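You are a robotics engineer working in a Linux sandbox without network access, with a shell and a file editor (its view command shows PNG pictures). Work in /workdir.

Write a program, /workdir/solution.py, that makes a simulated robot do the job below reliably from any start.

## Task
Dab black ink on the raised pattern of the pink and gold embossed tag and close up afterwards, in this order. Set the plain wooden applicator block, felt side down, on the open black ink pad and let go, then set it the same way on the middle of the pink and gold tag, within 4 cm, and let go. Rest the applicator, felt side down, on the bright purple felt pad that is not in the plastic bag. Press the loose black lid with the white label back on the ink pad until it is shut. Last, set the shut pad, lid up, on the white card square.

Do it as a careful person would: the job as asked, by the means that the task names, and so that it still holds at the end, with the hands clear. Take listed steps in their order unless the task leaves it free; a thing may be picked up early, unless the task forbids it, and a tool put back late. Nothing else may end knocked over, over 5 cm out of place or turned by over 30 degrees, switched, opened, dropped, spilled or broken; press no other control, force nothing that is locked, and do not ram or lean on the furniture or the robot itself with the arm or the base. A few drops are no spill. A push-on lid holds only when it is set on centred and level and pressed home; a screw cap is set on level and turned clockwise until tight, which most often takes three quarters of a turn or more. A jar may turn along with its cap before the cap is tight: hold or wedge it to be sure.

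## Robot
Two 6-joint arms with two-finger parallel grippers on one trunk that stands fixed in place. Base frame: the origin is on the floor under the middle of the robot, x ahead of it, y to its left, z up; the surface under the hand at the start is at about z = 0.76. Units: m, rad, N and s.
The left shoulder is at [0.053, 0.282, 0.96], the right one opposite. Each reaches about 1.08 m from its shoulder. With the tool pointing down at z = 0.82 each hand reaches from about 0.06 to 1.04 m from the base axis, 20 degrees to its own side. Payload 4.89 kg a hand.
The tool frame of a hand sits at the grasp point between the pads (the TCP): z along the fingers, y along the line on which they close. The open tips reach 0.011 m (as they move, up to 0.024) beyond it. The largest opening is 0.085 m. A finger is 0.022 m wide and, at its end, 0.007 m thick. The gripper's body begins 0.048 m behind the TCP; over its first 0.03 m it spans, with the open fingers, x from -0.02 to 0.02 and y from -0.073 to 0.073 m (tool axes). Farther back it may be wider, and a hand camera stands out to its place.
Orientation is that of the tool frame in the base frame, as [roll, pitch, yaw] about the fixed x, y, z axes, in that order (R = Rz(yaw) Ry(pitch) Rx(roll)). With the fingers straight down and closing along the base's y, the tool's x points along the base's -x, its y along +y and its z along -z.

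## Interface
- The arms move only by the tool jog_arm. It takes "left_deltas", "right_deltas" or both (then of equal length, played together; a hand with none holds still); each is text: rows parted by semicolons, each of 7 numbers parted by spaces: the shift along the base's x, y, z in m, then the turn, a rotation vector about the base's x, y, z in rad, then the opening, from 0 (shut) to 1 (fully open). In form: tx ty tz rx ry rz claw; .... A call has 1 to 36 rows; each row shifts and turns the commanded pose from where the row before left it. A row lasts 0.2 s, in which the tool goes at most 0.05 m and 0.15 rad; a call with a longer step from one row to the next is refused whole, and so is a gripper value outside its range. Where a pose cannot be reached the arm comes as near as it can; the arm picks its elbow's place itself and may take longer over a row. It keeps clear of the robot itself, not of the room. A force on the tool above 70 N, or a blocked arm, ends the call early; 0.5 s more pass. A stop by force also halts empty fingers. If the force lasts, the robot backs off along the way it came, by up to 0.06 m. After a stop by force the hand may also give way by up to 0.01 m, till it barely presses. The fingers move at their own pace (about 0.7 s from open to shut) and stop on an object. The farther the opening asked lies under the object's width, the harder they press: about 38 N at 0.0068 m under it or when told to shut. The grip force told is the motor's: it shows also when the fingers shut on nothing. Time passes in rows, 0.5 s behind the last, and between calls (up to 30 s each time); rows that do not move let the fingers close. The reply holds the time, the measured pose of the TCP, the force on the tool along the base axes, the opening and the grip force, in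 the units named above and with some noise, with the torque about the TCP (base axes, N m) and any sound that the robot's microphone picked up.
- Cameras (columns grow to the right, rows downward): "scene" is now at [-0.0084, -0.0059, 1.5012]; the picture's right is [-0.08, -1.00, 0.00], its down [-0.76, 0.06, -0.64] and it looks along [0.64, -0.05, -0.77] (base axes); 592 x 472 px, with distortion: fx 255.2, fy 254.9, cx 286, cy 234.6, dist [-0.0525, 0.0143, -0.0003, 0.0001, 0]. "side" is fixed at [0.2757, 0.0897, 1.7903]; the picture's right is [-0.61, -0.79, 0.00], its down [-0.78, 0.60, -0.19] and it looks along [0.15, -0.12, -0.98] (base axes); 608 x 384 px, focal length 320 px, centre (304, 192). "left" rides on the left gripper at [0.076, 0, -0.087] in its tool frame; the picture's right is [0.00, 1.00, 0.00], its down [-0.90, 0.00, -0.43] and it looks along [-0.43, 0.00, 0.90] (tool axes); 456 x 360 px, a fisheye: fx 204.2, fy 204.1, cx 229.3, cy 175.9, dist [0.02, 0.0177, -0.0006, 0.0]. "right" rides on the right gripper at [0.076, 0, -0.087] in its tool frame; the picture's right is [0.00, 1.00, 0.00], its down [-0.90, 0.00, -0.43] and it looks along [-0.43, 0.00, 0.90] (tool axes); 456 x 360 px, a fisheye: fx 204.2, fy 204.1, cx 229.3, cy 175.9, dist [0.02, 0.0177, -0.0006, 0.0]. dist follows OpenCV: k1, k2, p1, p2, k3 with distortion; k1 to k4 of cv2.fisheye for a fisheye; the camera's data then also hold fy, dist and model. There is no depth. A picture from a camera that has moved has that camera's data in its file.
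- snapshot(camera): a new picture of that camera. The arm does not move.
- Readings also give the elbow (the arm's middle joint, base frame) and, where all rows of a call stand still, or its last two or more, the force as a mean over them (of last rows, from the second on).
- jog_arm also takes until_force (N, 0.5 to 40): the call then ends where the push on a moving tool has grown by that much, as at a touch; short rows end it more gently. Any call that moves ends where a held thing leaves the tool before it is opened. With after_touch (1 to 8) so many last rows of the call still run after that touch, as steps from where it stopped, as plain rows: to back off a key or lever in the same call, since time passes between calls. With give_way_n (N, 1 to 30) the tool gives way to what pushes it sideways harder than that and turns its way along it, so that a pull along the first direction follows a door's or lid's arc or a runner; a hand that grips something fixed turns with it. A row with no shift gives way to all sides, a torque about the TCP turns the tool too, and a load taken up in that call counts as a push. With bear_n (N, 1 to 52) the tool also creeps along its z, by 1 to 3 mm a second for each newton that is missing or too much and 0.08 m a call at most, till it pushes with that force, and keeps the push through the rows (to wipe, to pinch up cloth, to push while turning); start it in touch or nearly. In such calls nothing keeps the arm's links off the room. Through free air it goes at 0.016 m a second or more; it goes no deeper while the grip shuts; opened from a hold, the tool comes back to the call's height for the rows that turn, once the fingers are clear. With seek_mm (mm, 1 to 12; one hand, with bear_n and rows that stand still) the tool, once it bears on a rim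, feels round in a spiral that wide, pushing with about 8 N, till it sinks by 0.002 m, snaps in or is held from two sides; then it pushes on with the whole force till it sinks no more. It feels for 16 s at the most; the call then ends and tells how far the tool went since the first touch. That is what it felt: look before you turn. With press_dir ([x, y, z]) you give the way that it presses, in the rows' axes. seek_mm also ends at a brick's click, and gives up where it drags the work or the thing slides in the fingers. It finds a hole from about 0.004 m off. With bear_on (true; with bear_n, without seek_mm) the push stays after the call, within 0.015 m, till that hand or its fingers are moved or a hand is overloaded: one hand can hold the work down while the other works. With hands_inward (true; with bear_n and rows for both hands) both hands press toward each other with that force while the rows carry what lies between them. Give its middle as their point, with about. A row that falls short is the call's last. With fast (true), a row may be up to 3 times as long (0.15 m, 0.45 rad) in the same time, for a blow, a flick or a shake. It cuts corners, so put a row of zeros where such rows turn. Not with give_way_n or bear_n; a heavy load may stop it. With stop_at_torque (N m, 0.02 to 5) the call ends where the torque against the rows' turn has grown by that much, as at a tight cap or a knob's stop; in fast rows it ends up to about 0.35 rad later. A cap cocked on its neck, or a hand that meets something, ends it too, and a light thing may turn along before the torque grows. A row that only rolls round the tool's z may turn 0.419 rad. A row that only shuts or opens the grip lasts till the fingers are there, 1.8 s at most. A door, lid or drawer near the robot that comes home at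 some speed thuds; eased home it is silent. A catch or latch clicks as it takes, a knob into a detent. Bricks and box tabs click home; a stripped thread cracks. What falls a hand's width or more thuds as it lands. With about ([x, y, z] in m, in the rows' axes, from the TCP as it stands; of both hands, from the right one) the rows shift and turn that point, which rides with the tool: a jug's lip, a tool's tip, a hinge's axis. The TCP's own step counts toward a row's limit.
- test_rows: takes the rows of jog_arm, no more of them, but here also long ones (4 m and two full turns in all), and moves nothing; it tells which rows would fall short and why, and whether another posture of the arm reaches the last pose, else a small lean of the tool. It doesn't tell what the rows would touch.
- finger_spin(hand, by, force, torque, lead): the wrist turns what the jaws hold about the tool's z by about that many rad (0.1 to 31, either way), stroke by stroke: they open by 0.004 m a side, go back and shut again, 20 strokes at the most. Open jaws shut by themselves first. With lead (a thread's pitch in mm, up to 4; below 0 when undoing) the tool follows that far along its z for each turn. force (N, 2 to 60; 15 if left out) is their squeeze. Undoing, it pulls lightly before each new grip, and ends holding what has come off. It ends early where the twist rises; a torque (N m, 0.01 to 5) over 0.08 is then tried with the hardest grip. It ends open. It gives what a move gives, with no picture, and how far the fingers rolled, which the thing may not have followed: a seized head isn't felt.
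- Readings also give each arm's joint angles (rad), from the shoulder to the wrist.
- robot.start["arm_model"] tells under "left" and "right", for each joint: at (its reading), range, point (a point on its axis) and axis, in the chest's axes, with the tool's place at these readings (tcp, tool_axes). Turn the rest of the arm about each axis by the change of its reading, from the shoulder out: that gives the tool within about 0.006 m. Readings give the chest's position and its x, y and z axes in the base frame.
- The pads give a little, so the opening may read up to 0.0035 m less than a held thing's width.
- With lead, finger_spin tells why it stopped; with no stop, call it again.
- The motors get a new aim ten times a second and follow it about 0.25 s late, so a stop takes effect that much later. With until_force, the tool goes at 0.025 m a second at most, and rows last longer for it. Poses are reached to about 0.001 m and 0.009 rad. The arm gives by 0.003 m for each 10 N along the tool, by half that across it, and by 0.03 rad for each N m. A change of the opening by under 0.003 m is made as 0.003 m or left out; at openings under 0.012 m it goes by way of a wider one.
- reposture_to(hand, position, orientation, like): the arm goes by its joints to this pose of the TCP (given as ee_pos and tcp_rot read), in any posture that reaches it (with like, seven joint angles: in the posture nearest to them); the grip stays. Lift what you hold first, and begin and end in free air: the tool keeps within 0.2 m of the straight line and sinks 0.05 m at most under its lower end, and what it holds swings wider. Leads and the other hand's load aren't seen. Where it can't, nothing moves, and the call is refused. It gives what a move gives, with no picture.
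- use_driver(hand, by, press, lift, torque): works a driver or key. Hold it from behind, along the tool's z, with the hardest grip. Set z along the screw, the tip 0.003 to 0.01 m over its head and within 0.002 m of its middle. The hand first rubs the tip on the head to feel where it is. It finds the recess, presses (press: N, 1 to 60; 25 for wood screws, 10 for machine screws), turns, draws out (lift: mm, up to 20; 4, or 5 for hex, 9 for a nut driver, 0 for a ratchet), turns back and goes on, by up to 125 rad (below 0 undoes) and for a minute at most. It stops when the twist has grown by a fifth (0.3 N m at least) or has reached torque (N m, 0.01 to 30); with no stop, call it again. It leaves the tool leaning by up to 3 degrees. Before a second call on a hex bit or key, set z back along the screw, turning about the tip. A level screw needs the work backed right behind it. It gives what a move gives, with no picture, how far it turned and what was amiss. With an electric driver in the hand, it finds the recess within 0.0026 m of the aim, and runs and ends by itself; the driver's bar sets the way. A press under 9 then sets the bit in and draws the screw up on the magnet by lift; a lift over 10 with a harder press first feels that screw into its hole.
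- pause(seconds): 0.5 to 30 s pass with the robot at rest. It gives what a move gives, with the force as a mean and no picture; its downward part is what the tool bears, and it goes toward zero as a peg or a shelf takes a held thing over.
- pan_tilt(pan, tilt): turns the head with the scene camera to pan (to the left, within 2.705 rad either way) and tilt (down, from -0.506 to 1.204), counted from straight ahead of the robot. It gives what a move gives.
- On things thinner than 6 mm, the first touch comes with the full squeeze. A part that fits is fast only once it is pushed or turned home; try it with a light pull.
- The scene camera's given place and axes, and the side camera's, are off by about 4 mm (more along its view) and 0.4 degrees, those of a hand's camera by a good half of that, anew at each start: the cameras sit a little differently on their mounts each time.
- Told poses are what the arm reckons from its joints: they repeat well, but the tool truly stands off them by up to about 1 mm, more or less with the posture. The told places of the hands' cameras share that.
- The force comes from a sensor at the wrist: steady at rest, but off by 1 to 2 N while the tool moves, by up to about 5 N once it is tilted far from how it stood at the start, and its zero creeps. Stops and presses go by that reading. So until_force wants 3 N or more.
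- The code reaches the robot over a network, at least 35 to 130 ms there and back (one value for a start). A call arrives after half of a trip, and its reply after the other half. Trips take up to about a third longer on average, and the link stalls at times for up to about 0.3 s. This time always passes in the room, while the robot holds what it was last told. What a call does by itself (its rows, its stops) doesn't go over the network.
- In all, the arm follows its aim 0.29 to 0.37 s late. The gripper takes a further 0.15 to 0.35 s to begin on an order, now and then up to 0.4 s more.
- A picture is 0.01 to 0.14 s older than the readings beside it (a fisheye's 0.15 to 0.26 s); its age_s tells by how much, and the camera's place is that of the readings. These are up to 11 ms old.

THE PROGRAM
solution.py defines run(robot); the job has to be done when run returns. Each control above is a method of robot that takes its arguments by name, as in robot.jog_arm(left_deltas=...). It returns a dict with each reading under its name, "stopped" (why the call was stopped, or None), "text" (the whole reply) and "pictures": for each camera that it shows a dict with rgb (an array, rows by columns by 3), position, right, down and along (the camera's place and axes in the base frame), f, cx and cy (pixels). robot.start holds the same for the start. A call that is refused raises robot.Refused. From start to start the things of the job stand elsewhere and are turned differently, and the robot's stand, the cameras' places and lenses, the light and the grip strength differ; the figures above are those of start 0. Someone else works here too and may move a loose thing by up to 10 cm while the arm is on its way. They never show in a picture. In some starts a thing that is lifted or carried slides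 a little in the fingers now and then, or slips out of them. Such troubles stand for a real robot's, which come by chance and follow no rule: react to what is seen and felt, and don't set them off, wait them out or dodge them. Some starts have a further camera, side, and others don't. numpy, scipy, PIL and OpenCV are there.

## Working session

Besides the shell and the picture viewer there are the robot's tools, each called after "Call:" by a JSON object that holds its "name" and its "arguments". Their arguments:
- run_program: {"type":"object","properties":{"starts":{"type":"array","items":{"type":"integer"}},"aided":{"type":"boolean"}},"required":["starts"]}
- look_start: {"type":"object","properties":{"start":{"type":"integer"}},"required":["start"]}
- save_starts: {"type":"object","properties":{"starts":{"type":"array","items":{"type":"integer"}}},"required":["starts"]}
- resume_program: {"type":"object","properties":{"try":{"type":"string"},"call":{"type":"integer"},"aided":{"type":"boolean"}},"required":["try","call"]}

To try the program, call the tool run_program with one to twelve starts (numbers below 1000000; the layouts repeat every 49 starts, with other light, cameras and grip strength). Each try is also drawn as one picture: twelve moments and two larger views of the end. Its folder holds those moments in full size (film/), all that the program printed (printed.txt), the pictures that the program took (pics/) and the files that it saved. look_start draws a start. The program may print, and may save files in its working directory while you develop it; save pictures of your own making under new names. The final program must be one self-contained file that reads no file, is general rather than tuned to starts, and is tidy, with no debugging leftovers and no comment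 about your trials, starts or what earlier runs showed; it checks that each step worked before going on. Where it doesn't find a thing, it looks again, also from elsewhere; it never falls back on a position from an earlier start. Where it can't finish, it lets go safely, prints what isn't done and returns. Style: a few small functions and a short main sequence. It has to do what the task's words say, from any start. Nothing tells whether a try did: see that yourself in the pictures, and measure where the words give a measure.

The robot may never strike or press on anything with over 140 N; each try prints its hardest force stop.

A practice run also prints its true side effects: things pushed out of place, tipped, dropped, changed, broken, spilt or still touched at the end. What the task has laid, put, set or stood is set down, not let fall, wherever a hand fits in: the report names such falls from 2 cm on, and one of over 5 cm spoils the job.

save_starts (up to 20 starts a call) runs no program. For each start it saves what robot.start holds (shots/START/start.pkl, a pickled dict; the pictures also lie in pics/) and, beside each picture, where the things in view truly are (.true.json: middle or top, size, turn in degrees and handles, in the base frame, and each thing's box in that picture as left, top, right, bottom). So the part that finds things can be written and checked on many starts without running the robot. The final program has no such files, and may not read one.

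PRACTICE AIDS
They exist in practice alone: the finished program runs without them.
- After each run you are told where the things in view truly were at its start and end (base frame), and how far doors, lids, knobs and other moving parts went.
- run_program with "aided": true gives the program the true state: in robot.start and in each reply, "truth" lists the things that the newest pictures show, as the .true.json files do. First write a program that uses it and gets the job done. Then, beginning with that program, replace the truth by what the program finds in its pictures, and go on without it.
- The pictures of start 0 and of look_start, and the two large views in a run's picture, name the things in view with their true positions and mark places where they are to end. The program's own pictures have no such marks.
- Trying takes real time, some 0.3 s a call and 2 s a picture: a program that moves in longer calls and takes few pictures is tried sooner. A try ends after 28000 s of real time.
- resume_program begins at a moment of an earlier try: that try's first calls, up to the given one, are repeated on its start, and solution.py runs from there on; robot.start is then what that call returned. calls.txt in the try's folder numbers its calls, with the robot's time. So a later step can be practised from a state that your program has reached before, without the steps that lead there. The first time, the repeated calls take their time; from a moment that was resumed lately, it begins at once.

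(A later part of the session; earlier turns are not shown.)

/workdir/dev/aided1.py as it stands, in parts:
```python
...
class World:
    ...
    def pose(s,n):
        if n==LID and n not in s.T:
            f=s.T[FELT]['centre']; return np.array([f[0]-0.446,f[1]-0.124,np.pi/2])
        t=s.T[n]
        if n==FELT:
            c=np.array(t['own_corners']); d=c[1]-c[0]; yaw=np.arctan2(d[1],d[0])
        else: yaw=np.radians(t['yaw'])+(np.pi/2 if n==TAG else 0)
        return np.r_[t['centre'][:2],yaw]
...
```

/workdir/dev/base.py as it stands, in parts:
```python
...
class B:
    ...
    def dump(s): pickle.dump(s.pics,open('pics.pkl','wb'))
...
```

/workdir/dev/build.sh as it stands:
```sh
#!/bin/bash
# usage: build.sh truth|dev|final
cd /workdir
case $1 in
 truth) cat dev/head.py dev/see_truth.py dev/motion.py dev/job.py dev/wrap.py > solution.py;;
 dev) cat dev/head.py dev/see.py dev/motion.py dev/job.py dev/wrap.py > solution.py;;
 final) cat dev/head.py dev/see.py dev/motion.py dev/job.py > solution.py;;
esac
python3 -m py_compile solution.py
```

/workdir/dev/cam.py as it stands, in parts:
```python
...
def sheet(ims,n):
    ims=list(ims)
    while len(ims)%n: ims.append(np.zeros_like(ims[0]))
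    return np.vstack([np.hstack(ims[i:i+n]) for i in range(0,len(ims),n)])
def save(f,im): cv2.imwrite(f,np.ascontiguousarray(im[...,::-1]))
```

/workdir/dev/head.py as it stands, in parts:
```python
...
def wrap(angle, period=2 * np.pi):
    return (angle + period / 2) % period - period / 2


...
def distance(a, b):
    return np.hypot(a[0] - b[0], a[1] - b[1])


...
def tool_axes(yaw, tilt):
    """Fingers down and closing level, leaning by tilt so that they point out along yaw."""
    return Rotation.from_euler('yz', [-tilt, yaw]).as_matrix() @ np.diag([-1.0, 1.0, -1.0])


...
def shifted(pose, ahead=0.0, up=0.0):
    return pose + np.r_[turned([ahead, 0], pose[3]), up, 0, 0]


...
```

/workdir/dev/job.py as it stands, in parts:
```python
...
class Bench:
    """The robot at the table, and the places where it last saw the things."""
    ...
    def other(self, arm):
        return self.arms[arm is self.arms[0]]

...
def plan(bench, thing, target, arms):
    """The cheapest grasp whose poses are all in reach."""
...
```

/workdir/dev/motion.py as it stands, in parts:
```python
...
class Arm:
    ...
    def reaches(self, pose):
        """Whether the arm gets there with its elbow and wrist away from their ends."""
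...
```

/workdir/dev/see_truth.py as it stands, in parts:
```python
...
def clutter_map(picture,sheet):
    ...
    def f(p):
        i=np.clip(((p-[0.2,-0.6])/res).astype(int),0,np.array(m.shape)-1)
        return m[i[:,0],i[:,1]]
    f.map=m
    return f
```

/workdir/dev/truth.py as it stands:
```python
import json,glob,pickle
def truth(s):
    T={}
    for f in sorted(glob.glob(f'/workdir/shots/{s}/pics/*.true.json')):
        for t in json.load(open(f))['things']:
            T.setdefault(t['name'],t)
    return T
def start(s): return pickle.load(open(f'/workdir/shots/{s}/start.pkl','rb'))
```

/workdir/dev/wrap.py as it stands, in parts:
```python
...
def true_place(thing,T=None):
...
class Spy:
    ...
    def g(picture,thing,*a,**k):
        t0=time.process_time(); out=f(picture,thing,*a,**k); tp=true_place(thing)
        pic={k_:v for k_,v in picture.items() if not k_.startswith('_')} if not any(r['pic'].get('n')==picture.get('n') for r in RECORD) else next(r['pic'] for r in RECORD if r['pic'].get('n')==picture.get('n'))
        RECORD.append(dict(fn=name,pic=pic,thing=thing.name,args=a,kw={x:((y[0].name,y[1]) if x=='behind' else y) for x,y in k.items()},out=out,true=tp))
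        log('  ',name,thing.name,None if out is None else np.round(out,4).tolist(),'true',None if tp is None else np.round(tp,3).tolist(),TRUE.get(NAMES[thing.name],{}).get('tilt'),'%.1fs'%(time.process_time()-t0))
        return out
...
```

```bash
cd /workdir; cat > dev/t_plan.py <<'E'
import sys,pickle,time,types; sys.path.insert(0,'/workdir/dev'); sys.path.insert(0,'/workdir')
from truth import *
import numpy as np, cv2
src=''.join(open('/workdir/dev/'+f).read() for f in ('head.py','see_truth.py','motion.py','job.py','wrap.py'))
S=types.ModuleType('S'); exec(src,S.__dict__)
P=pickle.load(open('/workdir/runs/007_start0/pics.pkl','rb'))[0][2]
T0=truth(0); cl=S.clutter_map(P,S.true_place(S.SHEET,T0)); cv2.imwrite('/workdir/dev/a.png',cv2.resize(cl.map[::-1,::-1]*255,None,fx=3,fy=3))
OB=[((0.861,0.239),.013,.828),((0.892,0.239),.013,.828),((0.905,0.211),.013,.828),((0.921,0.184),.013,.828),((0.621,0.339),.027,.786)]
OB+=[((0.985,y),.024,.808) for y in np.arange(-.28,-.08,.02)]+[((x,-0.31),.013,.80 if x<.76 else .915) for x in np.arange(.66,.89,.02)]+[((1.06,y),.02,.785) for y in (0,.02,.05,.07)]+[((1.06,y),.025,.83) for y in np.arange(.13,.37,.02)]
def handpts(w):
    pts=[]
    for z,y in ((0.015,w/2+.017),(0,w/2+.02),(-.02,w/2+.03),(-.048,.073),(-.078,.073)):
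        for yy in np.linspace(-y,y,7):
            for x in ((-.011,.011) if z>-.04 else (-.02,.02)): pts.append((x,yy,z))
    for x in (.04,.06,.08,.1):
        for y in (-.02,0,.02): pts.append((x,y,-.082))
    return np.array(pts)
def clear(pose,w,off):
    p=pose[:3]+handpts(w)@S.tool_axes(*pose[3:]).T; best=(9,None)
    for c,r,top in OB:
        d=np.hypot(np.maximum(np.linalg.norm(p[:,:2]-off-c,axis=1)-r,0),np.maximum(p[:,2]-top,0)).min()
        best=min(best,(d,c))
    return best
for s in (map(int,sys.argv[1:]) if len(sys.argv)>1 else range(49)):
    T=truth(s); f=T['stained craft sheet']['centre']; off=np.round((np.array(f[:2])-[0.698,0.125])/0.05)*0.05
    b=S.Bench(types.SimpleNamespace(start=start(s)))
    b.sheet=S.true_place(S.SHEET,T); b.clutter=lambda p: cl(p-off)
    for th in (S.APPLICATOR,S.PAD,S.TAG,S.FELT,S.LID,S.CARD):
        p=S.true_place(th,T)
        if p is None: p=S.true_place(th,T0)+np.r_[off,0,0]; print('missing',s,th.name)
        p[2]=S.TABLE; b.places[th]=p
    line='%2d'%s; t0=time.time()
    for th,ta in [(S.APPLICATOR, S.PAD), (S.APPLICATOR, S.TAG), (S.APPLICATOR, S.FELT), (S.LID, S.PAD), (S.SHUT_PAD, S.CARD)]:
        try: g=S.plan(b,th,ta,b.arms)
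        except S.Trouble as e: line+=' FAIL'; break
        c=min([clear(g.take,g.width,off),clear(g.leave,g.width,off),clear(S.shifted(g.leave,S.OVERSHOOT,.76+S.CARRY-b.places[ta][2]-ta.height),g.width,off)]+([clear(p,g.width,off) for p in g.slide.path]+[clear(g.slide.pin,0,off)] if g.slide else []))
        line+=' |%s%d t%d y%d>%d a%d%s%s'%(g.arm.name[0],g.width*1e3,np.degrees(g.take[4]),np.degrees(g.take[3]),np.degrees(g.leave[3]),np.degrees(S.wrap(g.turn,np.pi)),' S%d%s'%(100*S.distance(g.slide.path[0],g.slide.path[-1]),'' if b.other(g.arm).reaches(g.slide.pin) else 'X') if g.slide else '',' C%d@%.2f'%(c[0]*1e3,c[1][0]) if c[0]<0.02 else '')
        goal=b.places[ta]
        if th is S.LID: b.places[S.SHUT_PAD]=goal
        else: b.places[th]=np.r_[goal[:2],goal[2]+ta.height,goal[3]+g.turn]
    print(line,'%.0f'%(time.time()-t0))
E
python3 dev/t_plan.py
```

```text
 0 |r36 t0 y-1>-10 a0 S6 |r36 t0 y-10>47 a0 |l36 t0 y47>-48 a0 C13@0.92 |r66 t0 y90>-10 a0 |r66 t0 y-10>35 a-90 0
 1 |l36 t10 y-23>-22 a0 |l36 t0 y-22>-79 a-90 |l36 t0 y-79>-48 a0 C13@0.92 |r66 t0 y90>-23 a0 |r66 t0 y-23>46 a0 0
 2 |l56 t0 y-12>-51 a0 S13 |l56 t0 y-51>-63 a-90 |l56 t0 y-63>41 a0 |r66 t0 y89>38 a0 |l66 t0 y38>-172 a0 0[ WARN:0@0.378] global loadsave.cpp:1063 imwrite_ Unsupported depth image for selected encoder is fallbacked to CV_8U.
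Traceback (most recent call last):
  File "/workdir/dev/t_plan.py", line 25, in <module>
    T=truth(s); f=T['stained craft sheet']['centre']; off=np.round((np.array(f[:2])-[0.698,0.125])/0.05)*0.05
                  ~^^^^^^^^^^^^^^^^^^^^^^^
KeyError: 'stained craft sheet'
```

```bash
cd /workdir; python3 - <<'E'
import sys,json; sys.path.insert(0,'/workdir/dev')
from truth import *
import numpy as np
REF={'stained craft sheet':(0.698,0.125),'purple felt pad':(0.866,0.124),'fluted lid':(0.621,0.339),'foil tape roll':(0.706,0.397),'press lever':(0.818,-0.385),'upper die':(0.762,-0.385),'ink pad lid':(0.42,0),'embossed silver tag':(0.755,-0.099)}
O={}
for s in range(49):
    T=truth(s)
    n=next(n for n in REF if n in T); O[s]=(np.round((np.array(T[n]['centre'][:2])-REF[n])/0.05)*0.05).round(2).tolist()
json.dump(O,open('dev/offsets.json','w'))
E
sed -i "s|T=truth(s); f=.*|T=truth(s); off=np.array(json.load(open('/workdir/dev/offsets.json'))[str(s)])|; s|^import sys,pickle|import os,json,sys,pickle|; s|b.sheet=S.true_place(S.SHEET,T); b.clutter=lambda p: cl(p-off)|b.sheet=S.true_place(S.SHEET,T0)+np.r_[off,0,0]; b.clutter=lambda p: cl(p-off)*float(os.environ.get('CL',1))|; s|; cv2.imwrite.*||" dev/t_plan.py; CL=0 python3 dev/t_plan.py | cut -c1-170
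```

```text
 0 |r36 t0 y-1>-10 a0 S6 |l36 t0 y-9>-42 a-90 |l36 t0 y-42>-48 a0 C13@0.92 |r66 t0 y90>-10 a0 |r66 t0 y-10>35 a-90 0
 1 |l36 t10 y-23>-22 a0 |l36 t0 y-22>-19 a-30 |l36 t0 y-19>-48 a0 C13@0.92 |r66 t0 y90>-23 a0 |r66 t0 y-23>46 a0 0
 2 |l56 t0 y-12>-51 a0 S13 |r36 t0 y38>57 a-60 |l36 t0 y-122>-48 a0 C13@0.92 |r66 t0 y89>38 a0 |r66 t0 y38>7 a0 0
missing 3 lid
 3 |l36 t0 y-29>-94 a0 S7 C18@0.62 |l36 t0 y-94>8 a59 |l36 t5 y8>-48 a0 C13@0.92 |r66 t0 y90>85 a0 |r66 t0 y85>37 a-90 0
 4 |l36 t5 y-31>-112 a0 |l36 t0 y-112>-13 a0 |l36 t0 y-13>-48 a0 C13@0.92 |r66 t0 y90>66 a0 |r66 t0 y66>-9 a0 0
 5 |l36 t0 y-21>-42 a0 S12 |l36 t0 y-42>-28 a29 |l36 t20 y-28>-48 a0 C5@0.91 |r66 t0 y90>-42 a0 |r66 t0 y-43>71 a-90 0
missing 6 lid
 6 |l36 t0 y12>39 a0 S9 C18@0.62 |l56 t0 y-50>-9 a59 |l36 t0 y-99>-48 a0 C13@0.92 |r66 t0 y90>40 a0 |r66 t0 y40>-19 a-90 0
 7 |r36 t0 y17>-32 a0 S7 |l36 t0 y-32>-10 a0 |l36 t5 y-10>-48 a0 C13@0.92 |r66 t0 y89>-32 a0 |r66 t0 y-33>5 a-90 0
 8 |r36 t0 y34>43 a0 S7 |l56 t0 y-47>-40 a-30 |l56 t0 y-40>41 a0 |r66 t0 y90>43 a0 |r66 t0 y43>42 a-90 0
 9 |l36 t0 y-56>-39 a0 S13 |l36 t0 y-39>-6 a29 |l36 t5 y-6>-48 a0 C13@0.92 |r66 t0 y89>-39 a0 |r66 t0 y-38>28 a0 0
missing 10 lid
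10 |l56 t30 y2>-50 a0 |l56 t0 y-50>0 a-60 |l36 t5 y-89>-48 a0 C13@0.92 |r66 t0 y90>39 a0 |r66 t0 y39>5 a-90 0
11 |r56 t0 y19>4 a0 S9 |l36 t0 y-86>-1 a-90 |l36 t0 y-1>-48 a0 C13@0.92 |l66 t0 y-90>-86 a0 |r66 t0 y94>23 a0 0
12 |r56 t0 y18>81 a0 S9 |l36 t0 y-8>-15 a29 |l36 t0 y-15>-48 a0 C13@0.92 |r66 t0 y90>-9 a0 |r66 t0 y-9>68 a0 0
13 |r56 t0 y22>16 a0 S9 |l36 t0 y-74>-6 a-90 |l36 t5 y-6>-48 a0 C13@0.92 |l66 t0 y-89>-74 a0 |r66 t0 y105>9 a-90 0
14 |l56 t10 y-52>24 a0 |l36 t0 y-65>-30 a-60 |l36 t0 y-30>-48 a0 C13@0.92 |l66 t0 y-90>-65 a0 |r66 t0 y-65>-2 a0 0
15 |r36 t0 y91>-4 a0 S6 |l36 t0 y-5>-9 a0 |l36 t20 y-9>-48 a0 C5@0.91 |r66 t0 y90>-5 a0 |r66 t0 y-5>43 a-90 0
16 |r56 t0 y53>95 a0 S9 |r36 t0 y4>39 a0 |l36 t5 y40>-48 a0 C13@0.92 |r66 t0 y90>4 a0 |r66 t0 y4>31 a-90 0
17 |r36 t20 y-6>-59 a0 |l36 t0 y-59>-28 a29 |l36 t0 y-28>-48 a0 C13@0.92 |l66 t0 y-90>-59 a0 |r66 t0 y-59>38 a0 0
18 |r36 t0 y7>-32 a0 |l36 t0 y-32>5 a-90 |l36 t0 y5>-48 a0 C13@0.92 |l66 t0 y-90>-32 a0 |r66 t0 y-31>19 a-90 0
19 |l56 t0 y-35>-6 a0 S13 |l36 t0 y-96>0 a59 |l36 t0 y0>-48 a0 C13@0.92 |r66 t0 y90>84 a0 |r66 t0 y84>12 a-90 C19@0.66 0
missing 20 lid
20 |r56 t5 y48>-54 a0 S7 |r36 t0 y35>55 a-30 |l36 t5 y55>-48 a0 C13@0.92 |r66 t0 y90>36 a0 |r66 t0 y36>49 a0 0
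21 |r56 t0 y73>8 a0 S7 |l36 t0 y-81>-1 a59 |l36 t5 y-1>-48 a0 C13@0.92 |r66 t0 y90>98 a0 |r66 t0 y98>64 a-90 0
22 |l56 t0 y-13>-74 a0 S7 C11@0.62 |r36 t0 y15>65 a0 |l36 t20 y-115>-48 a0 C5@0.91 |r66 t0 y90>15 a0 |r66 t0 y15>23 a0 0
missing 23 lid
23 |r56 t0 y41>-12 a0 S6 |l36 t0 y-101>-12 a-30 |l36 t5 y-12>-48 a0 C13@0.92 |r66 t0 y90>78 a0 |r66 t0 y78>49 a-90 0
24 |r56 t0 y39>106 a0 S7 |r36 t0 y17>64 a-60 |l36 t20 y-115>-48 a0 C5@0.91 |r66 t0 y90>16 a0 |r66 t0 y17>56 a-90 0
missing 25 lid
25 |r36 t0 y42>-67 a0 S7 |l36 t0 y-66>-42 a-90 |l36 t5 y-42>-48 a0 C13@0.92 |l66 t0 y-90>-66 a0 |r66 t0 y-67>65 a-90 0
missing 26 lid
26 |r36 t41 y-4>98 a0 C9@0.98 |l36 t0 y-81>-11 a59 |l36 t5 y-11>-48 a0 C13@0.92 |l66 t0 y-90>-81 a0 |r66 t0 y98>8 a0 0
27 |r36 t0 y9>-43 a0 S7 |l36 t0 y-43>-14 a59 |l36 t10 y-14>-48 a0 C10@0.91 |r66 t0 y90>-43 a0 |r66 t0 y-43>36 a-90 0
28 |r36 t0 y40>66 a0 S13 |r36 t0 y66>63 a-90 |l56 t5 y-26>41 a0 |r66 t0 y89>66 a0 |r66 t0 y66>14 a0 0
29 |l36 t0 y-55>-87 a0 S8 |l36 t0 y-87>-26 a0 |l36 t10 y-26>-48 a0 C10@0.91 |r66 t0 y90>93 a0 |r66 t0 y93>61 a-90 0
30 |l56 t20 y5>28 a0 C0@0.92 |l36 t0 y-60>-8 a-90 |l36 t10 y-8>-48 a0 C10@0.91 |r66 t0 y89>-61 a0 |r66 t0 y-61>66 a-90 0
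missing 31 lid
31 |l36 t0 y-35>14 a0 S14 |l36 t0 y14>-19 a-90 |l36 t0 y-19>-48 a0 C13@0.92 |r66 t0 y89>15 a0 |r66 t0 y15>47 a0 0
missing 32 lid
32 |l36 t0 y5>25 a0 S13 C18@0.62 |r36 t0 y24>57 a29 |l56 t0 y-32>41 a0 |r66 t0 y90>24 a0 |r66 t0 y24>14 a-90 0
missing 33 lid
33 |r36 t0 y79>84 a0 S12 |l36 t0 y-95>-8 a-30 |l36 t0 y-8>-48 a0 C13@0.92 |l66 t0 y-90>-95 a0 |r66 t0 y84>37 a-90 0
34 |l36 t0 y12>-6 a0 S12 C18@0.62 |l36 t0 y-6>-37 a-60 |l36 t5 y-37>-48 a0 C13@0.92 |r66 t0 y90>-6 a0 |r66 t0 y-6>19 a-90 0
missing 35 lid
35 |r36 t0 y-5>98 a0 S7 |l36 t0 y-80>5 a-60 |l36 t5 y5>-48 a0 C13@0.92 |l66 t0 y-90>-80 a0 |r66 t0 y99>35 a0 0
36 |r56 t0 y66>97 a0 S12 |r36 t0 y7>56 a-30 |l36 t5 y-123>-48 a0 C13@0.92 |r66 t0 y89>7 a0 |r66 t0 y7>23 a-90 0
37 |l36 t0 y24>-88 a0 S13 |l36 t0 y-88>10 a59 |l36 t15 y10>-48 a0 C8@0.91 |l66 t0 y-90>-88 a0 |r66 t0 y91>62 a0 0
38 |l36 t5 y45>-59 a0 |l36 t0 y-59>-20 a59 |l36 t0 y-20>-48 a0 C13@0.92 |l66 t0 y-90>-59 a0 |r66 t0 y119>-15 a-90 0
missing 39 lid
39 |l36 t36 y-15>-20 a0 C12@0.92 |l36 t0 y-20>-9 a29 |l36 t10 y-9>-48 a0 C10@0.91 |r66 t0 y90>-19 a0 |r66 t0 y-19>65 a-90 0
missing 40 lid
40 |r56 t0 y37>0 a0 S7 |l36 t0 y-88>-35 a0 |l36 t0 y-35>-48 a0 C13@0.92 |r66 t0 y90>91 a0 |r66 t0 y91>42 a0 0
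missing 41 lid
41 |r36 t0 y14>110 a0 S8 C10@0.86 |l36 t0 y-68>-44 a0 |l36 t10 y-44>-48 a0 C10@0.91 |l66 t0 y-90>-68 a0 |r66 t0 y110>39 a0 0
42 |l36 t0 y-9>34 a0 S15 |r36 t0 y34>50 a-60 |l36 t5 y51>-48 a0 C13@0.92 |r66 t0 y89>34 a0 |r66 t0 y34>43 a0 0
43 |l36 t10 y-30>-110 a0 |l36 t0 y-110>-12 a0 |l36 t5 y-12>-48 a0 C13@0.92 |r66 t0 y90>69 a0 |r66 t0 y69>38 a0 0
44 |r56 t0 y42>76 a0 S10 C10@0.86 |l36 t0 y-14>-4 a29 |l36 t5 y-4>-48 a0 C13@0.92 |r66 t0 y89>-14 a0 |r66 t0 y-14>48 a0 0
45 |l36 t0 y-51>-112 a0 S7 C15@0.62 |l56 t0 y-22>-3 a-30 |l36 t15 y86>-48 a0 C8@0.91 |r66 t0 y90>67 a0 |r66 t0 y66>8 a0 0
46 |l36 t0 y7>-8 a0 S8 |l36 t0 y-8>-30 a29 |l36 t10 y-30>-48 a0 C10@0.91 |r66 t0 y90>-9 a0 |r66 t0 y-9>0 a-90 0
47 |r36 t0 y-13>65 a0 S12 |r36 t0 y65>54 a-30 |l36 t20 y54>-48 a0 C5@0.91 |r66 t0 y90>64 a0 |r66 t0 y65>0 a0 0
missing 48 lid
48 |l56 t0 y-16>-1 a0 S7 C14@0.62 |l36 t0 y-92>-25 a-30 |l36 t5 y-25>-48 a0 C13@0.92 |r66 t0 y90>88 a0 |r66 t0 y88>-6 a0 0
```

```bash
cd /workdir; python3 - <<'E'
import re
s=open('dev/see_truth.py').read()
s=s.replace("        return m[i[:,0],i[:,1]]\n","        return 0*m[i[:,0],i[:,1]]\n")
open('dev/see_truth.py','w').write(s)
E
dev/build.sh truth
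```

```text
(no output)
```

Call:
{"name": "run_program", "arguments": {"starts": [79,51,54,58], "aided": true}}

```text
start 79: the program ran to its end; ended at 138 s after 52 calls; force stops 0; side effects: none; picture: runs/020_start79/film.png
truly, at the start (base frame, m): wooden ink applicator middle [0.986, 0.068, 0.773], turned -84.0 degrees; black ink pad middle [0.629, -0.256, 0.768], turned 119.0 degrees; inked embossed tag middle [0.498, 0.313, 0.761], turned 172.0 degrees; purple felt pad middle [0.916, 0.074, 0.761], its own corners [[0.891, 0.081, 0.761], [0.916, 0.053, 0.761], [0.936, 0.063, 0.761], [0.918, 0.097, 0.761]], 100% lying open; white mount board square middle [0.438, -0.184, 0.761], turned -24.0 degrees; fluted lid middle [0.671, 0.289, 0.78], turned -120.0 degrees; embossing powder jar middle [0.671, 0.289, 0.771], turned -120.0 degrees; press lever middle [0.868, -0.435, 0.997], turned to -0.0 degrees (shut 0.0, open 80.0); upper die middle [0.812, -0.435, 0.848], slid to -0.0 (shut 0.0, open 0.038); green felt pad middle [0.794, 0.285, 0.77], its own corners [[0.773, 0.295, 0.766], [0.789, 0.263, 0.771], [0.813, 0.273, 0.774], [0.801, 0.307, 0.77]], 100% lying open; smooth foil tag middle [0.83, -0.261, 0.761], turned -94.0 degrees; foil tape roll middle [0.756, 0.347, 0.768], turned -90.0 degrees; tan felt pad middle [0.79, 0.287, 0.767], its own corners [[0.772, 0.303, 0.763], [0.784, 0.266, 0.768], [0.807, 0.273, 0.771], [0.799, 0.309, 0.766]], 100% lying open; clean felt pad middle [0.795, 0.277, 0.763], its own corners [[0.785, 0.298, 0.762], [0.771, 0.276, 0.764], [0.805, 0.256, 0.765], [0.82, 0.278, 0.762]], 100% lying open; clean felt pad middle [0.802, 0.279, 0.767], its own corners [[0.792, 0.293, 0.764], [0.789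, 0.264, 0.766], [0.812, 0.264, 0.769], [0.817, 0.294, 0.769]], 100% lying open; stained craft sheet middle [0.748, 0.075, 0.76], its own corners [[0.602, 0.176, 0.76], [0.616, -0.044, 0.76], [0.894, -0.026, 0.76], [0.88, 0.194, 0.76]], 100% lying open
truly, at the end (base frame, m): wooden ink applicator middle [0.986, 0.068, 0.773], turned -84.0 degrees; black ink pad middle [0.629, -0.256, 0.768], turned 119.0 degrees; inked embossed tag middle [0.498, 0.313, 0.761], turned 172.0 degrees; purple felt pad middle [0.916, 0.074, 0.761], its own corners [[0.891, 0.081, 0.761], [0.916, 0.053, 0.761], [0.936, 0.063, 0.761], [0.918, 0.097, 0.761]], 100% lying open; white mount board square middle [0.438, -0.184, 0.761], turned -24.0 degrees; fluted lid middle [0.671, 0.289, 0.78], turned -120.0 degrees; embossing powder jar middle [0.671, 0.289, 0.771], turned -120.0 degrees
truly, parts that move: press lever turns from 0 (shut) to 80 (open) degrees: -0 at the start, -0 to -0 on the way, -0 at the end; upper die slides from 0 (shut) to 38 (open) mm: -0 at the start, -0 to -0 on the way, -0 at the end; heat tool switch slides from 0 (shut) to 10 (open) mm: 0 at the start, 0 to 0 on the way, 0 at the end
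applicator onto ink pad: the fingers met something over the applicator
applicator onto ink pad: the fingers met something over the applicator
applicator onto ink pad: the fingers met something over the applicator
applicator onto ink pad: the fingers met something over the applicator
applicator onto ink pad: the fingers met something over the applicator
applicator onto ink pad: the fingers met something over the applicator
Not done: applicator onto ink pad.
Not done: applicator onto tag.
Not done: applicator onto purple felt.
Not done: lid onto ink pad.
Not done: shut ink pad onto card.

start 51: the program ran to its end; ended at 224 s after 99 calls; force stops 0; side effects: none; picture: runs/020_start51/film.png
truly, at the start (base frame, m): wooden ink applicator middle [0.702, 0.139, 0.773], turned 78.0 degrees; black ink pad middle [0.613, -0.16, 0.768], turned -141.0 degrees; inked embossed tag middle [0.31, 0.179, 0.761], turned -153.0 degrees; purple felt pad middle [0.866, 0.124, 0.761], its own corners [[0.841, 0.131, 0.761], [0.866, 0.103, 0.761], [0.886, 0.113, 0.761], [0.868, 0.147, 0.761]], 100% lying open; white mount board square middle [0.447, -0.208, 0.761], turned -172.0 degrees; press lever middle [0.818, -0.385, 0.997], turned to -0.0 degrees (shut 0.0, open 80.0); fluted lid middle [0.621, 0.339, 0.78], turned -120.0 degrees; upper die middle [0.762, -0.385, 0.848], slid to -0.0 (shut 0.0, open 0.038); embossing powder jar middle [0.621, 0.339, 0.771], turned -120.0 degrees; green felt pad middle [0.744, 0.335, 0.77], its own corners [[0.723, 0.345, 0.766], [0.739, 0.313, 0.771], [0.764, 0.323, 0.774], [0.751, 0.357, 0.77]], 100% lying open; tan felt pad middle [0.74, 0.337, 0.767], its own corners [[0.722, 0.353, 0.763], [0.734, 0.316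, 0.768], [0.757, 0.323, 0.771], [0.749, 0.359, 0.766]], 100% lying open; clean felt pad middle [0.752, 0.329, 0.767], its own corners [[0.742, 0.343, 0.764], [0.739, 0.314, 0.766], [0.762, 0.314, 0.769], [0.767, 0.344, 0.769]], 100% lying open; clean felt pad middle [0.745, 0.327, 0.763], its own corners [[0.735, 0.348, 0.762], [0.721, 0.326, 0.764], [0.755, 0.307, 0.765], [0.77, 0.328, 0.762]], 100% lying open; speckled grey felt pad middle [0.776, 0.245, 0.762], its own corners [[0.753, 0.261, 0.761], [0.754, 0.232, 0.762], [0.798, 0.23, 0.762], [0.798, 0.258, 0.761]], 100% lying open; stained craft sheet middle [0.698, 0.125, 0.761], its own corners [[0.552, 0.226, 0.76], [0.566, 0.006, 0.76], [0.844, 0.024, 0.76], [0.83, 0.244, 0.76]], 100% lying open; lamp head middle [0.735, 0.398, 1.303], turned to -0.0 degrees (shut -30.0, open 30.0)
truly, at the end (base frame, m): wooden ink applicator middle [0.865, 0.123, 0.776], turned 131.0 degrees; black ink pad middle [0.448, -0.208, 0.77], turned -172.0 degrees; inked embossed tag middle [0.309, 0.179, 0.761], turned -153.0 degrees; purple felt pad middle [0.868, 0.125, 0.761], its own corners [[0.843, 0.133, 0.761], [0.867, 0.104, 0.761], [0.887, 0.114, 0.761], [0.869, 0.148, 0.761]], 100% lying open; white mount board square middle [0.447, -0.208, 0.761], turned -172.0 degrees; fluted lid middle [0.621, 0.339, 0.78], turned -120.0 degrees; embossing powder jar middle [0.621, 0.339, 0.771], turned -120.0 degrees; ink pad lid middle [0.448, -0.208, 0.777], turned -172.0 degrees; foil tape roll middle [0.706, 0.397, 0.768], turned -90.0 degrees; upper die middle [0.762, -0.385, 0.848], slid to -0.0 (shut 0.0, open 0.038)
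truly, parts that move: press lever turns from 0 (shut) to 80 (open) degrees: -0 at the start, -0 to -0 on the way, -0 at the end; upper die slides from 0 (shut) to 38 (open) mm: -0 at the start, -0 to -0 on the way, -0 at the end; lamp head turns from -30 (shut) to 30 (open) degrees: -0 at the start, -0 to -0 on the way, -0 at the end; heat tool switch slides from 0 (shut) to 10 (open) mm: 0 at the start, 0 to 0 on the way, 0 at the end

start 54: the program ran to its end; ended at 223 s after 97 calls; force stops 0; side effects: none; picture: runs/020_start54/film.png
truly, at the start (base frame, m): wooden ink applicator middle [0.69, 0.15, 0.773], turned 159.0 degrees; black ink pad middle [0.7, -0.175, 0.768], turned -43.0 degrees; inked embossed tag middle [0.462, 0.23, 0.761], turned 32.0 degrees; purple felt pad middle [0.966, 0.124, 0.761], its own corners [[0.941, 0.131, 0.761], [0.966, 0.103, 0.761], [0.986, 0.113, 0.761], [0.968, 0.147, 0.761]], 100% lying open; white mount board square middle [0.448, -0.163, 0.761], turned -19.0 degrees; fluted lid middle [0.721, 0.339, 0.78], turned -120.0 degrees; embossing powder jar middle [0.721, 0.339, 0.771], turned -120.0 degrees; foil tape roll middle [0.806, 0.397, 0.768], turned -90.0 degrees; tan felt pad middle [0.84, 0.337, 0.767], its own corners [[0.822, 0.353, 0.763], [0.834, 0.316, 0.768], [0.857, 0.323, 0.771], [0.849, 0.359, 0.766]], 100% lying open; green felt pad middle [0.844, 0.335, 0.77], its own corners [[0.823, 0.345, 0.766], [0.839, 0.313, 0.771], [0.864, 0.323, 0.774], [0.851, 0.357, 0.77]], 100% lying open; magenta felt pad middle [0.857, 0.359, 0.765], its own corners [[0.848, 0.372, 0.762], [0.835, 0.352, 0.762], [0.867, 0.344, 0.767], [0.879, 0.366, 0.768]], 100% lying open; stained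 craft sheet middle [0.798, 0.125, 0.76], its own corners [[0.652, 0.226, 0.76], [0.666, 0.006, 0.76], [0.944, 0.024, 0.76], [0.93, 0.244, 0.76]], 100% lying open; speckled grey felt pad middle [0.876, 0.245, 0.762], its own corners [[0.853, 0.261, 0.761], [0.854, 0.232, 0.762], [0.898, 0.229, 0.762], [0.898, 0.258, 0.761]], 100% lying open; clear plastic bag middle [0.893, 0.36, 0.766]; pink felt pad middle [0.886, 0.359, 0.762], its own corners [[0.864, 0.368, 0.762], [0.869, 0.343, 0.762], [0.907, 0.35, 0.762], [0.904, 0.376, 0.763]], 100% lying open; ink pad lid middle [0.52, 0.0, 0.766], turned -90.0 degrees
truly, at the end (base frame, m): wooden ink applicator middle [0.967, 0.124, 0.776], turned 131.0 degrees; black ink pad middle [0.448, -0.162, 0.77], turned 71.0 degrees; inked embossed tag middle [0.462, 0.231, 0.761], turned 32.0 degrees; purple felt pad middle [0.967, 0.126, 0.761], its own corners [[0.943, 0.135, 0.761], [0.965, 0.104, 0.761], [0.986, 0.113, 0.761], [0.97, 0.148, 0.761]], 100% lying open; white mount board square middle [0.448, -0.163, 0.761], turned -19.0 degrees; ink pad lid middle [0.448, -0.162, 0.777], turned -109.0 degrees
truly, parts that move: press lever turns from 0 (shut) to 80 (open) degrees: -0 at the start, -0 to -0 on the way, -0 at the end; upper die slides from 0 (shut) to 38 (open) mm: -0 at the start, -0 to -0 on the way, -0 at the end; heat tool switch slides from 0 (shut) to 10 (open) mm: 0 at the start, 0 to 0 on the way, 0 at the end

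start 58: the program ran to its end; ended at 304 s after 125 calls; force stops 0; side effects: none; picture: runs/020_start58/film.png
truly, at the start (base frame, m): wooden ink applicator middle [0.801, 0.137, 0.773], turned -56.0 degrees; black ink pad middle [0.648, -0.203, 0.768], turned -39.0 degrees; inked embossed tag middle [0.427, 0.329, 0.761], turned -126.0 degrees; purple felt pad middle [0.916, 0.124, 0.761], its own corners [[0.891, 0.131, 0.761], [0.916, 0.103, 0.761], [0.936, 0.113, 0.761], [0.918, 0.147, 0.761]], 100% lying open; white mount board square middle [0.348, -0.076, 0.761], turned -152.0 degrees; press lever middle [0.868, -0.385, 0.997], turned to -0.0 degrees (shut 0.0, open 80.0); fluted lid middle [0.671, 0.339, 0.78], turned -120.0 degrees; embossing powder jar middle [0.671, 0.339, 0.771], turned -120.0 degrees; upper die middle [0.812, -0.385, 0.848], slid to -0.0 (shut 0.0, open 0.038); lamp head middle [0.785, 0.398, 1.303], turned to -0.0 degrees (shut -30.0, open 30.0); foil tape roll middle [0.756, 0.397, 0.768], turned -90.0 degrees; smooth foil tag middle [0.83, -0.211, 0.761], turned -94.0 degrees; embossed silver tag middle [0.805, -0.099, 0.761], turned -82.0 degrees; green felt pad middle [0.794, 0.335, 0.77], its own corners [[0.773, 0.345, 0.766], [0.789, 0.313, 0.771], [0.814, 0.323, 0.774], [0.801, 0.357, 0.77]], 100% lying open; embossing press middle [0.82, -0.385, 0.837], turned -90.0 degrees; clean felt pad middle [0.795, 0.327, 0.763], its own corners [[0.785, 0.348, 0.762], [0.771, 0.326, 0.764], [0.805, 0.306, 0.765], [0.82, 0.328, 0.762]], 100% lying open
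truly, at the end (base frame, m): wooden ink applicator middle [0.921, 0.133, 0.776], turned 83.0 degrees; black ink pad middle [0.348, -0.075, 0.77], turned 28.0 degrees; inked embossed tag middle [0.427, 0.328, 0.761], turned -126.0 degrees; purple felt pad middle [0.923, 0.133, 0.761], its own corners [[0.912, 0.157, 0.761], [0.906, 0.119, 0.761], [0.926, 0.111, 0.761], [0.941, 0.146, 0.761]], 100% lying open; white mount board square middle [0.348, -0.076, 0.761], turned -152.0 degrees; fluted lid middle [0.671, 0.339, 0.78], turned -120.0 degrees; embossing powder jar middle [0.671, 0.339, 0.771], turned -120.0 degrees
truly, parts that move: press lever turns from 0 (shut) to 80 (open) degrees: -0 at the start, -0 to -0 on the way, -0 at the end; upper die slides from 0 (shut) to 38 (open) mm: -0 at the start, -0 to -0 on the way, -0 at the end; lamp head turns from -30 (shut) to 30 (open) degrees: -0 at the start, -0 to -0 on the way, -0 at the end; heat tool switch slides from 0 (shut) to 10 (open) mm: 0 at the start, 0 to 0 on the way, 0 at the end
applicator onto ink pad: the ink pad has moved
lid onto ink pad: the right hand fell short
```

```bash
cd /workdir; sed -n 1,22p runs/020_start79/log.txt | cut -c1-260; echo; grep -n "MOVED\|PRINT\|reach\|END" runs/020_start58/log.txt | cut -c1-220; sed -n 12,40p runs/020_start58/log.txt | cut -c1-200
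```

```text
1 l 15  t 3.7 [0.3596, 0.5196, 0.9991] [-0.   0.1] [-0.1, -0.3, -0.9] 0.0852
2 r 16  t 7.7 [0.3606, -0.5191, 0.9994] [-0.1  0.1] [0.7, 0.8, -0.7] 0.0852
3 pan_tilt {'pan': 0.0, 'tilt': 0.85}
4 snapshot {'camera': 'scene'}
   candidates craft sheet [[0.748, 0.075, 0.76, 0.0647]] true [0.748, 0.075, 0.76, 0.065] None 0.0s
   candidates applicator [[0.986, 0.068, 0.76, -1.4661]] true [0.986, 0.068, 0.76, -1.466] 0 0.0s
5 l 24  t 14.4 [0.9617, 0.0768, 0.8795] [-20.9  20.6] [0.2, 0.1, -0.9] 0.0852
6 snapshot {'camera': 'left'}
   recognise applicator [0.986, 0.068, 0.76, -1.4661] true [0.986, 0.068, 0.76, -1.466] 0 0.0s
   candidates ink pad [[0.629, -0.256, 0.76, 2.0769]] true [0.629, -0.256, 0.76, 2.077] 0 0.0s
7 l 24  t 20.1 [0.36, 0.5194, 0.9994] [ 0.1 -0.1] [0.1, -0.3, 0.0] 0.0852
8 r 16  t 24.0 [0.6484, -0.2501, 0.8802] [16.2  0.1] [0.0, -0.2, 0.6] 0.0852
9 snapshot {'camera': 'right'}
   recognise ink pad [0.629, -0.256, 0.76, 2.0769] true [0.629, -0.256, 0.76, 2.077] 0 0.0s
   PLAN applicator ink pad left 0.056 [0.982 0.068 0.791 0.105 0.36 ] [ 0.625 -0.258  0.807  0.506  0.36 ] 3.14 None 0.3s
10 r 16  t 28.3 [0.3598, -0.5194, 0.9995] [-0.  -0.1] [0.5, 0.1, -0.1] 0.0852
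11 l 24  t 33.8 [0.9609, 0.065, 0.879] [ 6.2 20.4] [-0.2, 0.5, -0.1] 0.0852
12 snapshot {'camera': 'left'}
   recognise applicator [0.986, 0.068, 0.76, -1.4661] true [0.986, 0.068, 0.76, -1.466] 0 0.0s
   PLAN applicator ink pad left 0.056 [0.982 0.068 0.791 0.105 0.36 ] [ 0.625 -0.258  0.807  0.506  0.36 ] 3.14 None 0.1s
13 l 4  t 36.0 [0.9822, 0.0677, 0.8201] [ 6.2 20.4] [0.1, -0.2, 0.1] 0.0764
14 l 7 6 t 38.2 [0.9815, 0.0678, 0.7975] [ 6.2 20.6] [-0.2, -0.2, 1.2] 0.0764 stopped in row 7 (left hand): the force on the tool changed by as much as was asked; the commanded pose now lies on the row's line

25:   MOVED wooden ink applicator [0.8, 0.137, 0.773] -55.0 -> [0.667, -0.219, 0.808] -38.0 0 None
26:   MOVED black ink pad [0.648, -0.203, 0.768] -39.0 -> [0.579, -0.338, 0.768] -25.0 0 None
27:   MOVED stained craft sheet [0.748, 0.125, 0.761] None -> [0.622, -0.202, 0.777] None None 0.8
28:   MOVED black felt pad [0.843, 0.208, 0.762] None -> [0.743, -0.175, 0.776] None None 0.784
32:PRINT applicator onto ink pad: the ink pad has moved
34:   MOVED wooden ink applicator [0.666, -0.219, 0.808] -38.0 -> [0.8, 0.136, 0.808] -55.0 0 None
35:   MOVED purple felt pad [0.916, 0.124, 0.761] None -> [0.922, 0.133, 0.761] None None 0.761
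36:   MOVED stained craft sheet [0.623, -0.202, 0.777] None -> [0.757, 0.155, 0.778] None None 0.798
37:   MOVED black felt pad [0.743, -0.175, 0.776] None -> [0.881, 0.178, 0.773] None None 0.781
38:   MOVED speckled grey felt pad [0.825, 0.245, 0.762] None -> [0.824, 0.238, 0.761] None None 0.761
40:   MOVED wooden ink applicator [0.8, 0.136, 0.808] -55.0 -> [0.8, 0.136, 0.773] -55.0 0 None
41:   MOVED stained craft sheet [0.757, 0.155, 0.778] None -> [0.756, 0.156, 0.761] None None 0.764
42:   MOVED black felt pad [0.881, 0.178, 0.773] None -> [0.884, 0.178, 0.762] None None 0.763
66:   MOVED wooden ink applicator [0.801, 0.136, 0.773] -55.0 -> [0.801, 0.136, 0.789] -55.0 0 None
67:   MOVED stained craft sheet [0.756, 0.155, 0.761] None -> [0.758, 0.156, 0.767] None None 0.779
69:   MOVED black felt pad [0.884, 0.178, 0.762] None -> [0.885, 0.179, 0.766] None None 0.769
73:   MOVED wooden ink applicator [0.801, 0.136, 0.789] -55.0 -> [0.794, 0.1, 0.796] -55.0 0 None
74:   MOVED stained craft sheet [0.758, 0.157, 0.767] None -> [0.757, 0.155, 0.761] None None 0.764
76:   MOVED wooden ink applicator [0.794, 0.1, 0.796] -55.0 -> [0.786, 0.064, 0.801] -55.0 0 None
78:   MOVED wooden ink applicator [0.786, 0.064, 0.801] -55.0 -> [0.779, 0.028, 0.801] -55.0 0 None
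80:   MOVED wooden ink applicator [0.779, 0.028, 0.801] -55.0 -> [0.772, -0.008, 0.797] -55.0 0 None
82:   MOVED wooden ink applicator [0.772, -0.008, 0.797] -55.0 -> [0.768, -0.026, 0.797] -55.0 0 None
85:   MOVED wooden ink applicator [0.768, -0.026, 0.797] -55.0 -> [0.594, -0.321, 0.804] -25.0 0 None
90:   MOVED wooden ink applicator [0.594, -0.321, 0.804] -25.0 -> [0.579, -0.338, 0.804] -25.0 0 None
92:   MOVED wooden ink applicator [0.579, -0.338, 0.804] -25.0 -> [0.579, -0.338, 0.79] -25.0 0 None
112:   MOVED wooden ink applicator [0.579, -0.338, 0.79] -25.0 -> [0.577, -0.341, 0.79] -25.0 0 None
114:   MOVED wooden ink applicator [0.577, -0.341, 0.79] -25.0 -> [0.443, 0.339, 0.808] 54.0 0 None
119:   MOVED wooden ink applicator [0.443, 0.339, 0.808] 54.0 -> [0.428, 0.329, 0.808] 54.0 0 None
121:   MOVED wooden ink applicator [0.428, 0.329, 0.808] 54.0 -> [0.428, 0.329, 0.774] 54.0 0 None
141:   MOVED wooden ink applicator [0.427, 0.328, 0.774] 54.0 -> [0.945, 0.127, 0.804] 82.0 0 None
146:   MOVED wooden ink applicator [0.945, 0.127, 0.804] 82.0 -> [0.922, 0.134, 0.804] 82.0 1 None
148:   MOVED wooden ink applicator [0.922, 0.134, 0.804] 82.0 -> [0.922, 0.134, 0.774] 82.0 1 None
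161:PRINT lid onto ink pad: the right hand fell short
179:   MOVED ink pad lid [0.47, 0.0, 0.766] -90.0 -> [0.603, -0.35, 0.801] 155.0 0 None
184:   MOVED ink pad lid [0.603, -0.35, 0.801] 155.0 -> [0.58, -0.338, 0.801] 155.0 0 None
186:   MOVED ink pad lid [0.58, -0.338, 0.801] 155.0 -> [0.58, -0.338, 0.776] 155.0 0 None
206:   MOVED black ink pad [0.58, -0.338, 0.768] -25.0 -> [0.369, -0.064, 0.803] 28.0 0 None
207:   MOVED ink pad lid [0.58, -0.338, 0.775] 155.0 -> [0.369, -0.064, 0.81] -152.0 0 None
212:   MOVED black ink pad [0.37, -0.065, 0.803] 28.0 -> [0.348, -0.076, 0.803] 28.0 0 None
213:   MOVED ink pad lid [0.37, -0.065, 0.81] -152.0 -> [0.348, -0.076, 0.809] -152.0 0 None
215:   MOVED black ink pad [0.348, -0.076, 0.803] 28.0 -> [0.348, -0.075, 0.77] 28.0 0 None
216:   MOVED ink pad lid [0.348, -0.076, 0.809] -152.0 -> [0.348, -0.075, 0.776] -152.0 0 None
224:END ('wooden ink applicator', [0.921, 0.133, 0.776], [0.765, 0.786]) ('used brown applicator felt', [0.921, 0.133, 0.764], [0.762, 0.766]) ('purple felt pad', [0.923, 0.133, 0.761], None) ('black ink pad', [0.348, -0
8 r 17  t 22.8 [0.6662, -0.1958, 0.8796] [20.1 -0. ] [-0.2, -0.3, 0.7] 0.0853
9 snapshot {'camera': 'right'}
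   recognise ink pad [0.648, -0.203, 0.76, -0.6807] true [0.648, -0.203, 0.76, -0.681] 0 0.0s
   PLAN applicator ink pad left 0.036 [ 0.801  0.137  0.791 -0.977  0.   ] [ 0.648 -0.203  0.807 -0.681  0.   ] 0.0 None 0.1s
10 r 17  t 27.1 [0.3598, -0.5196, 0.9993] [ 0.  -0.1] [0.4, 0.1, 0.1] 0.0853
11 l 20  t 31.8 [0.8122, 0.1197, 0.8795] [-55.9   0. ] [0.4, -1.4, 0.2] 0.0853
12 snapshot {'camera': 'left'}
   recognise applicator [0.801, 0.137, 0.76, -0.9774] true [0.801, 0.137, 0.76, -0.977] 0 0.0s
   PLAN applicator ink pad left 0.036 [ 0.801  0.137  0.791 -0.977  0.   ] [ 0.648 -0.203  0.807 -0.681  0.   ] 0.0 None 0.0s
13 l 4  t 33.8 [0.8008, 0.137, 0.8213] [-55.8   0.1] [0.5, 0.0, 0.4] 0.0564
14 l 7 6 t 35.9 [0.8007, 0.1367, 0.791] [-55.8   0.1] [0.7, -1.2, 0.2] 0.0564
15 l 1  t 37.4 [0.8007, 0.1366, 0.7909] [-55.8   0.1] [0.7, -0.7, 0.4] 0.0359
16 l 18  t 41.6 [0.6674, -0.2184, 0.8261] [-39.1  -0. ] [0.8, -0.7, -0.3] 0.0359
   MOVED wooden ink applicator [0.8, 0.137, 0.773] -55.0 -> [0.667, -0.219, 0.808] -38.0 0 None
   MOVED black ink pad [0.648, -0.203, 0.768] -39.0 -> [0.579, -0.338, 0.768] -25.0 0 None
   MOVED stained craft sheet [0.748, 0.125, 0.761] None -> [0.622, -0.202, 0.777] None None 0.8
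   MOVED black felt pad [0.843, 0.208, 0.762] None -> [0.743, -0.175, 0.776] None None 0.784
17 snapshot {'camera': 'left'}
   confirm applicator [0.666, -0.219, 0.795, -0.6632] true [0.666, -0.219, 0.795, -0.663] 0 0.0s
   confirm ink pad None true [0.579, -0.338, 0.76, -0.436] 0 0.0s
PRINT applicator onto ink pad: the ink pad has moved
18 l 17  t 45.8 [0.801, 0.1367, 0.8262] [-55.8   0.1] [1.6, -0.4, 0.2] 0.0359
   MOVED wooden ink applicator [0.666, -0.219, 0.808] -38.0 -> [0.8, 0.136, 0.808] -55.0 0 None
   MOVED purple felt pad [0.916, 0.124, 0.761] None -> [0.922, 0.133, 0.761] None None 0.761
   MOVED stained craft sheet [0.623, -0.202, 0.777] None -> [0.757, 0.155, 0.778] None None 0.798
   MOVED black felt pad [0.743, -0.175, 0.776] None -> [0.881, 0.178, 0.773] None None 0.781
   MOVED speckled grey felt pad [0.825, 0.245, 0.762] None -> [0.824, 0.238, 0.761] None None 0.761
19 l 16 4 t 49.3 [0.8009, 0.1361, 0.7912] [-55.8   0. ] [0.7, -0.3, 2.1] 0.0359 stopped in row 15 (left hand): the force on the tool changed by as much as was asked; the commanded pose now lies on the
   MOVED wooden ink applicator [0.8, 0.136, 0.808] -55.0 -> [0.8, 0.136, 0.773] -55.0 0 None
```

```bash
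cd /workdir; sed -n 156,162p runs/020_start58/log.txt | cut -c1-330; ls runs/020_start79/film; python3 -c "
import pickle,sys; sys.path.insert(0,'dev')
from cam import *
R=pickle.load(open('runs/020_start79/record.pkl','rb'))
ims=[r['pic']['rgb'] for r in R if r['fn']=='recognise'][:3]
save('dev/v.png',cv2.resize(sheet([ims[0],ims[2]],2),None,fx=1.6,fy=1.6))
"
```

```text
86 r 18  t 232.3 [0.4893, 0.009, 0.8802] [45.5  0.1] [-0.2, -0.4, 0.5] 0.0853
87 snapshot {'camera': 'right'}
   recognise lid [0.47, 0.0, 0.76, -1.5708] true [0.47, 0.0, 0.76, -1.571] 0 0.0s
   PLAN lid ink pad right 0.066 [0.47  0.    0.78  1.571 0.   ] [ 0.579 -0.338  0.796 -0.436  0.   ] 3.14 None 0.0s
88 r 8  t 234.7 [0.4761, 0.0147, 0.8797] [89.8  0.1] [0.1, -0.5, 0.4] 0.0853
PRINT lid onto ink pad: the right hand fell short
89 r 23  t 240.0 [0.3594, -0.5207, 1.0005] [-0.1  0.1] [-0.4, -0.1, 0.2] 0.0853
00_0s.png
01_9s.png
02_20s.png
03_44s.png
04_52s.png
05_64s.png
06_81s.png
07_88s.png
08_100s.png
09_118s.png
10_136s.png
11_138s.png
```

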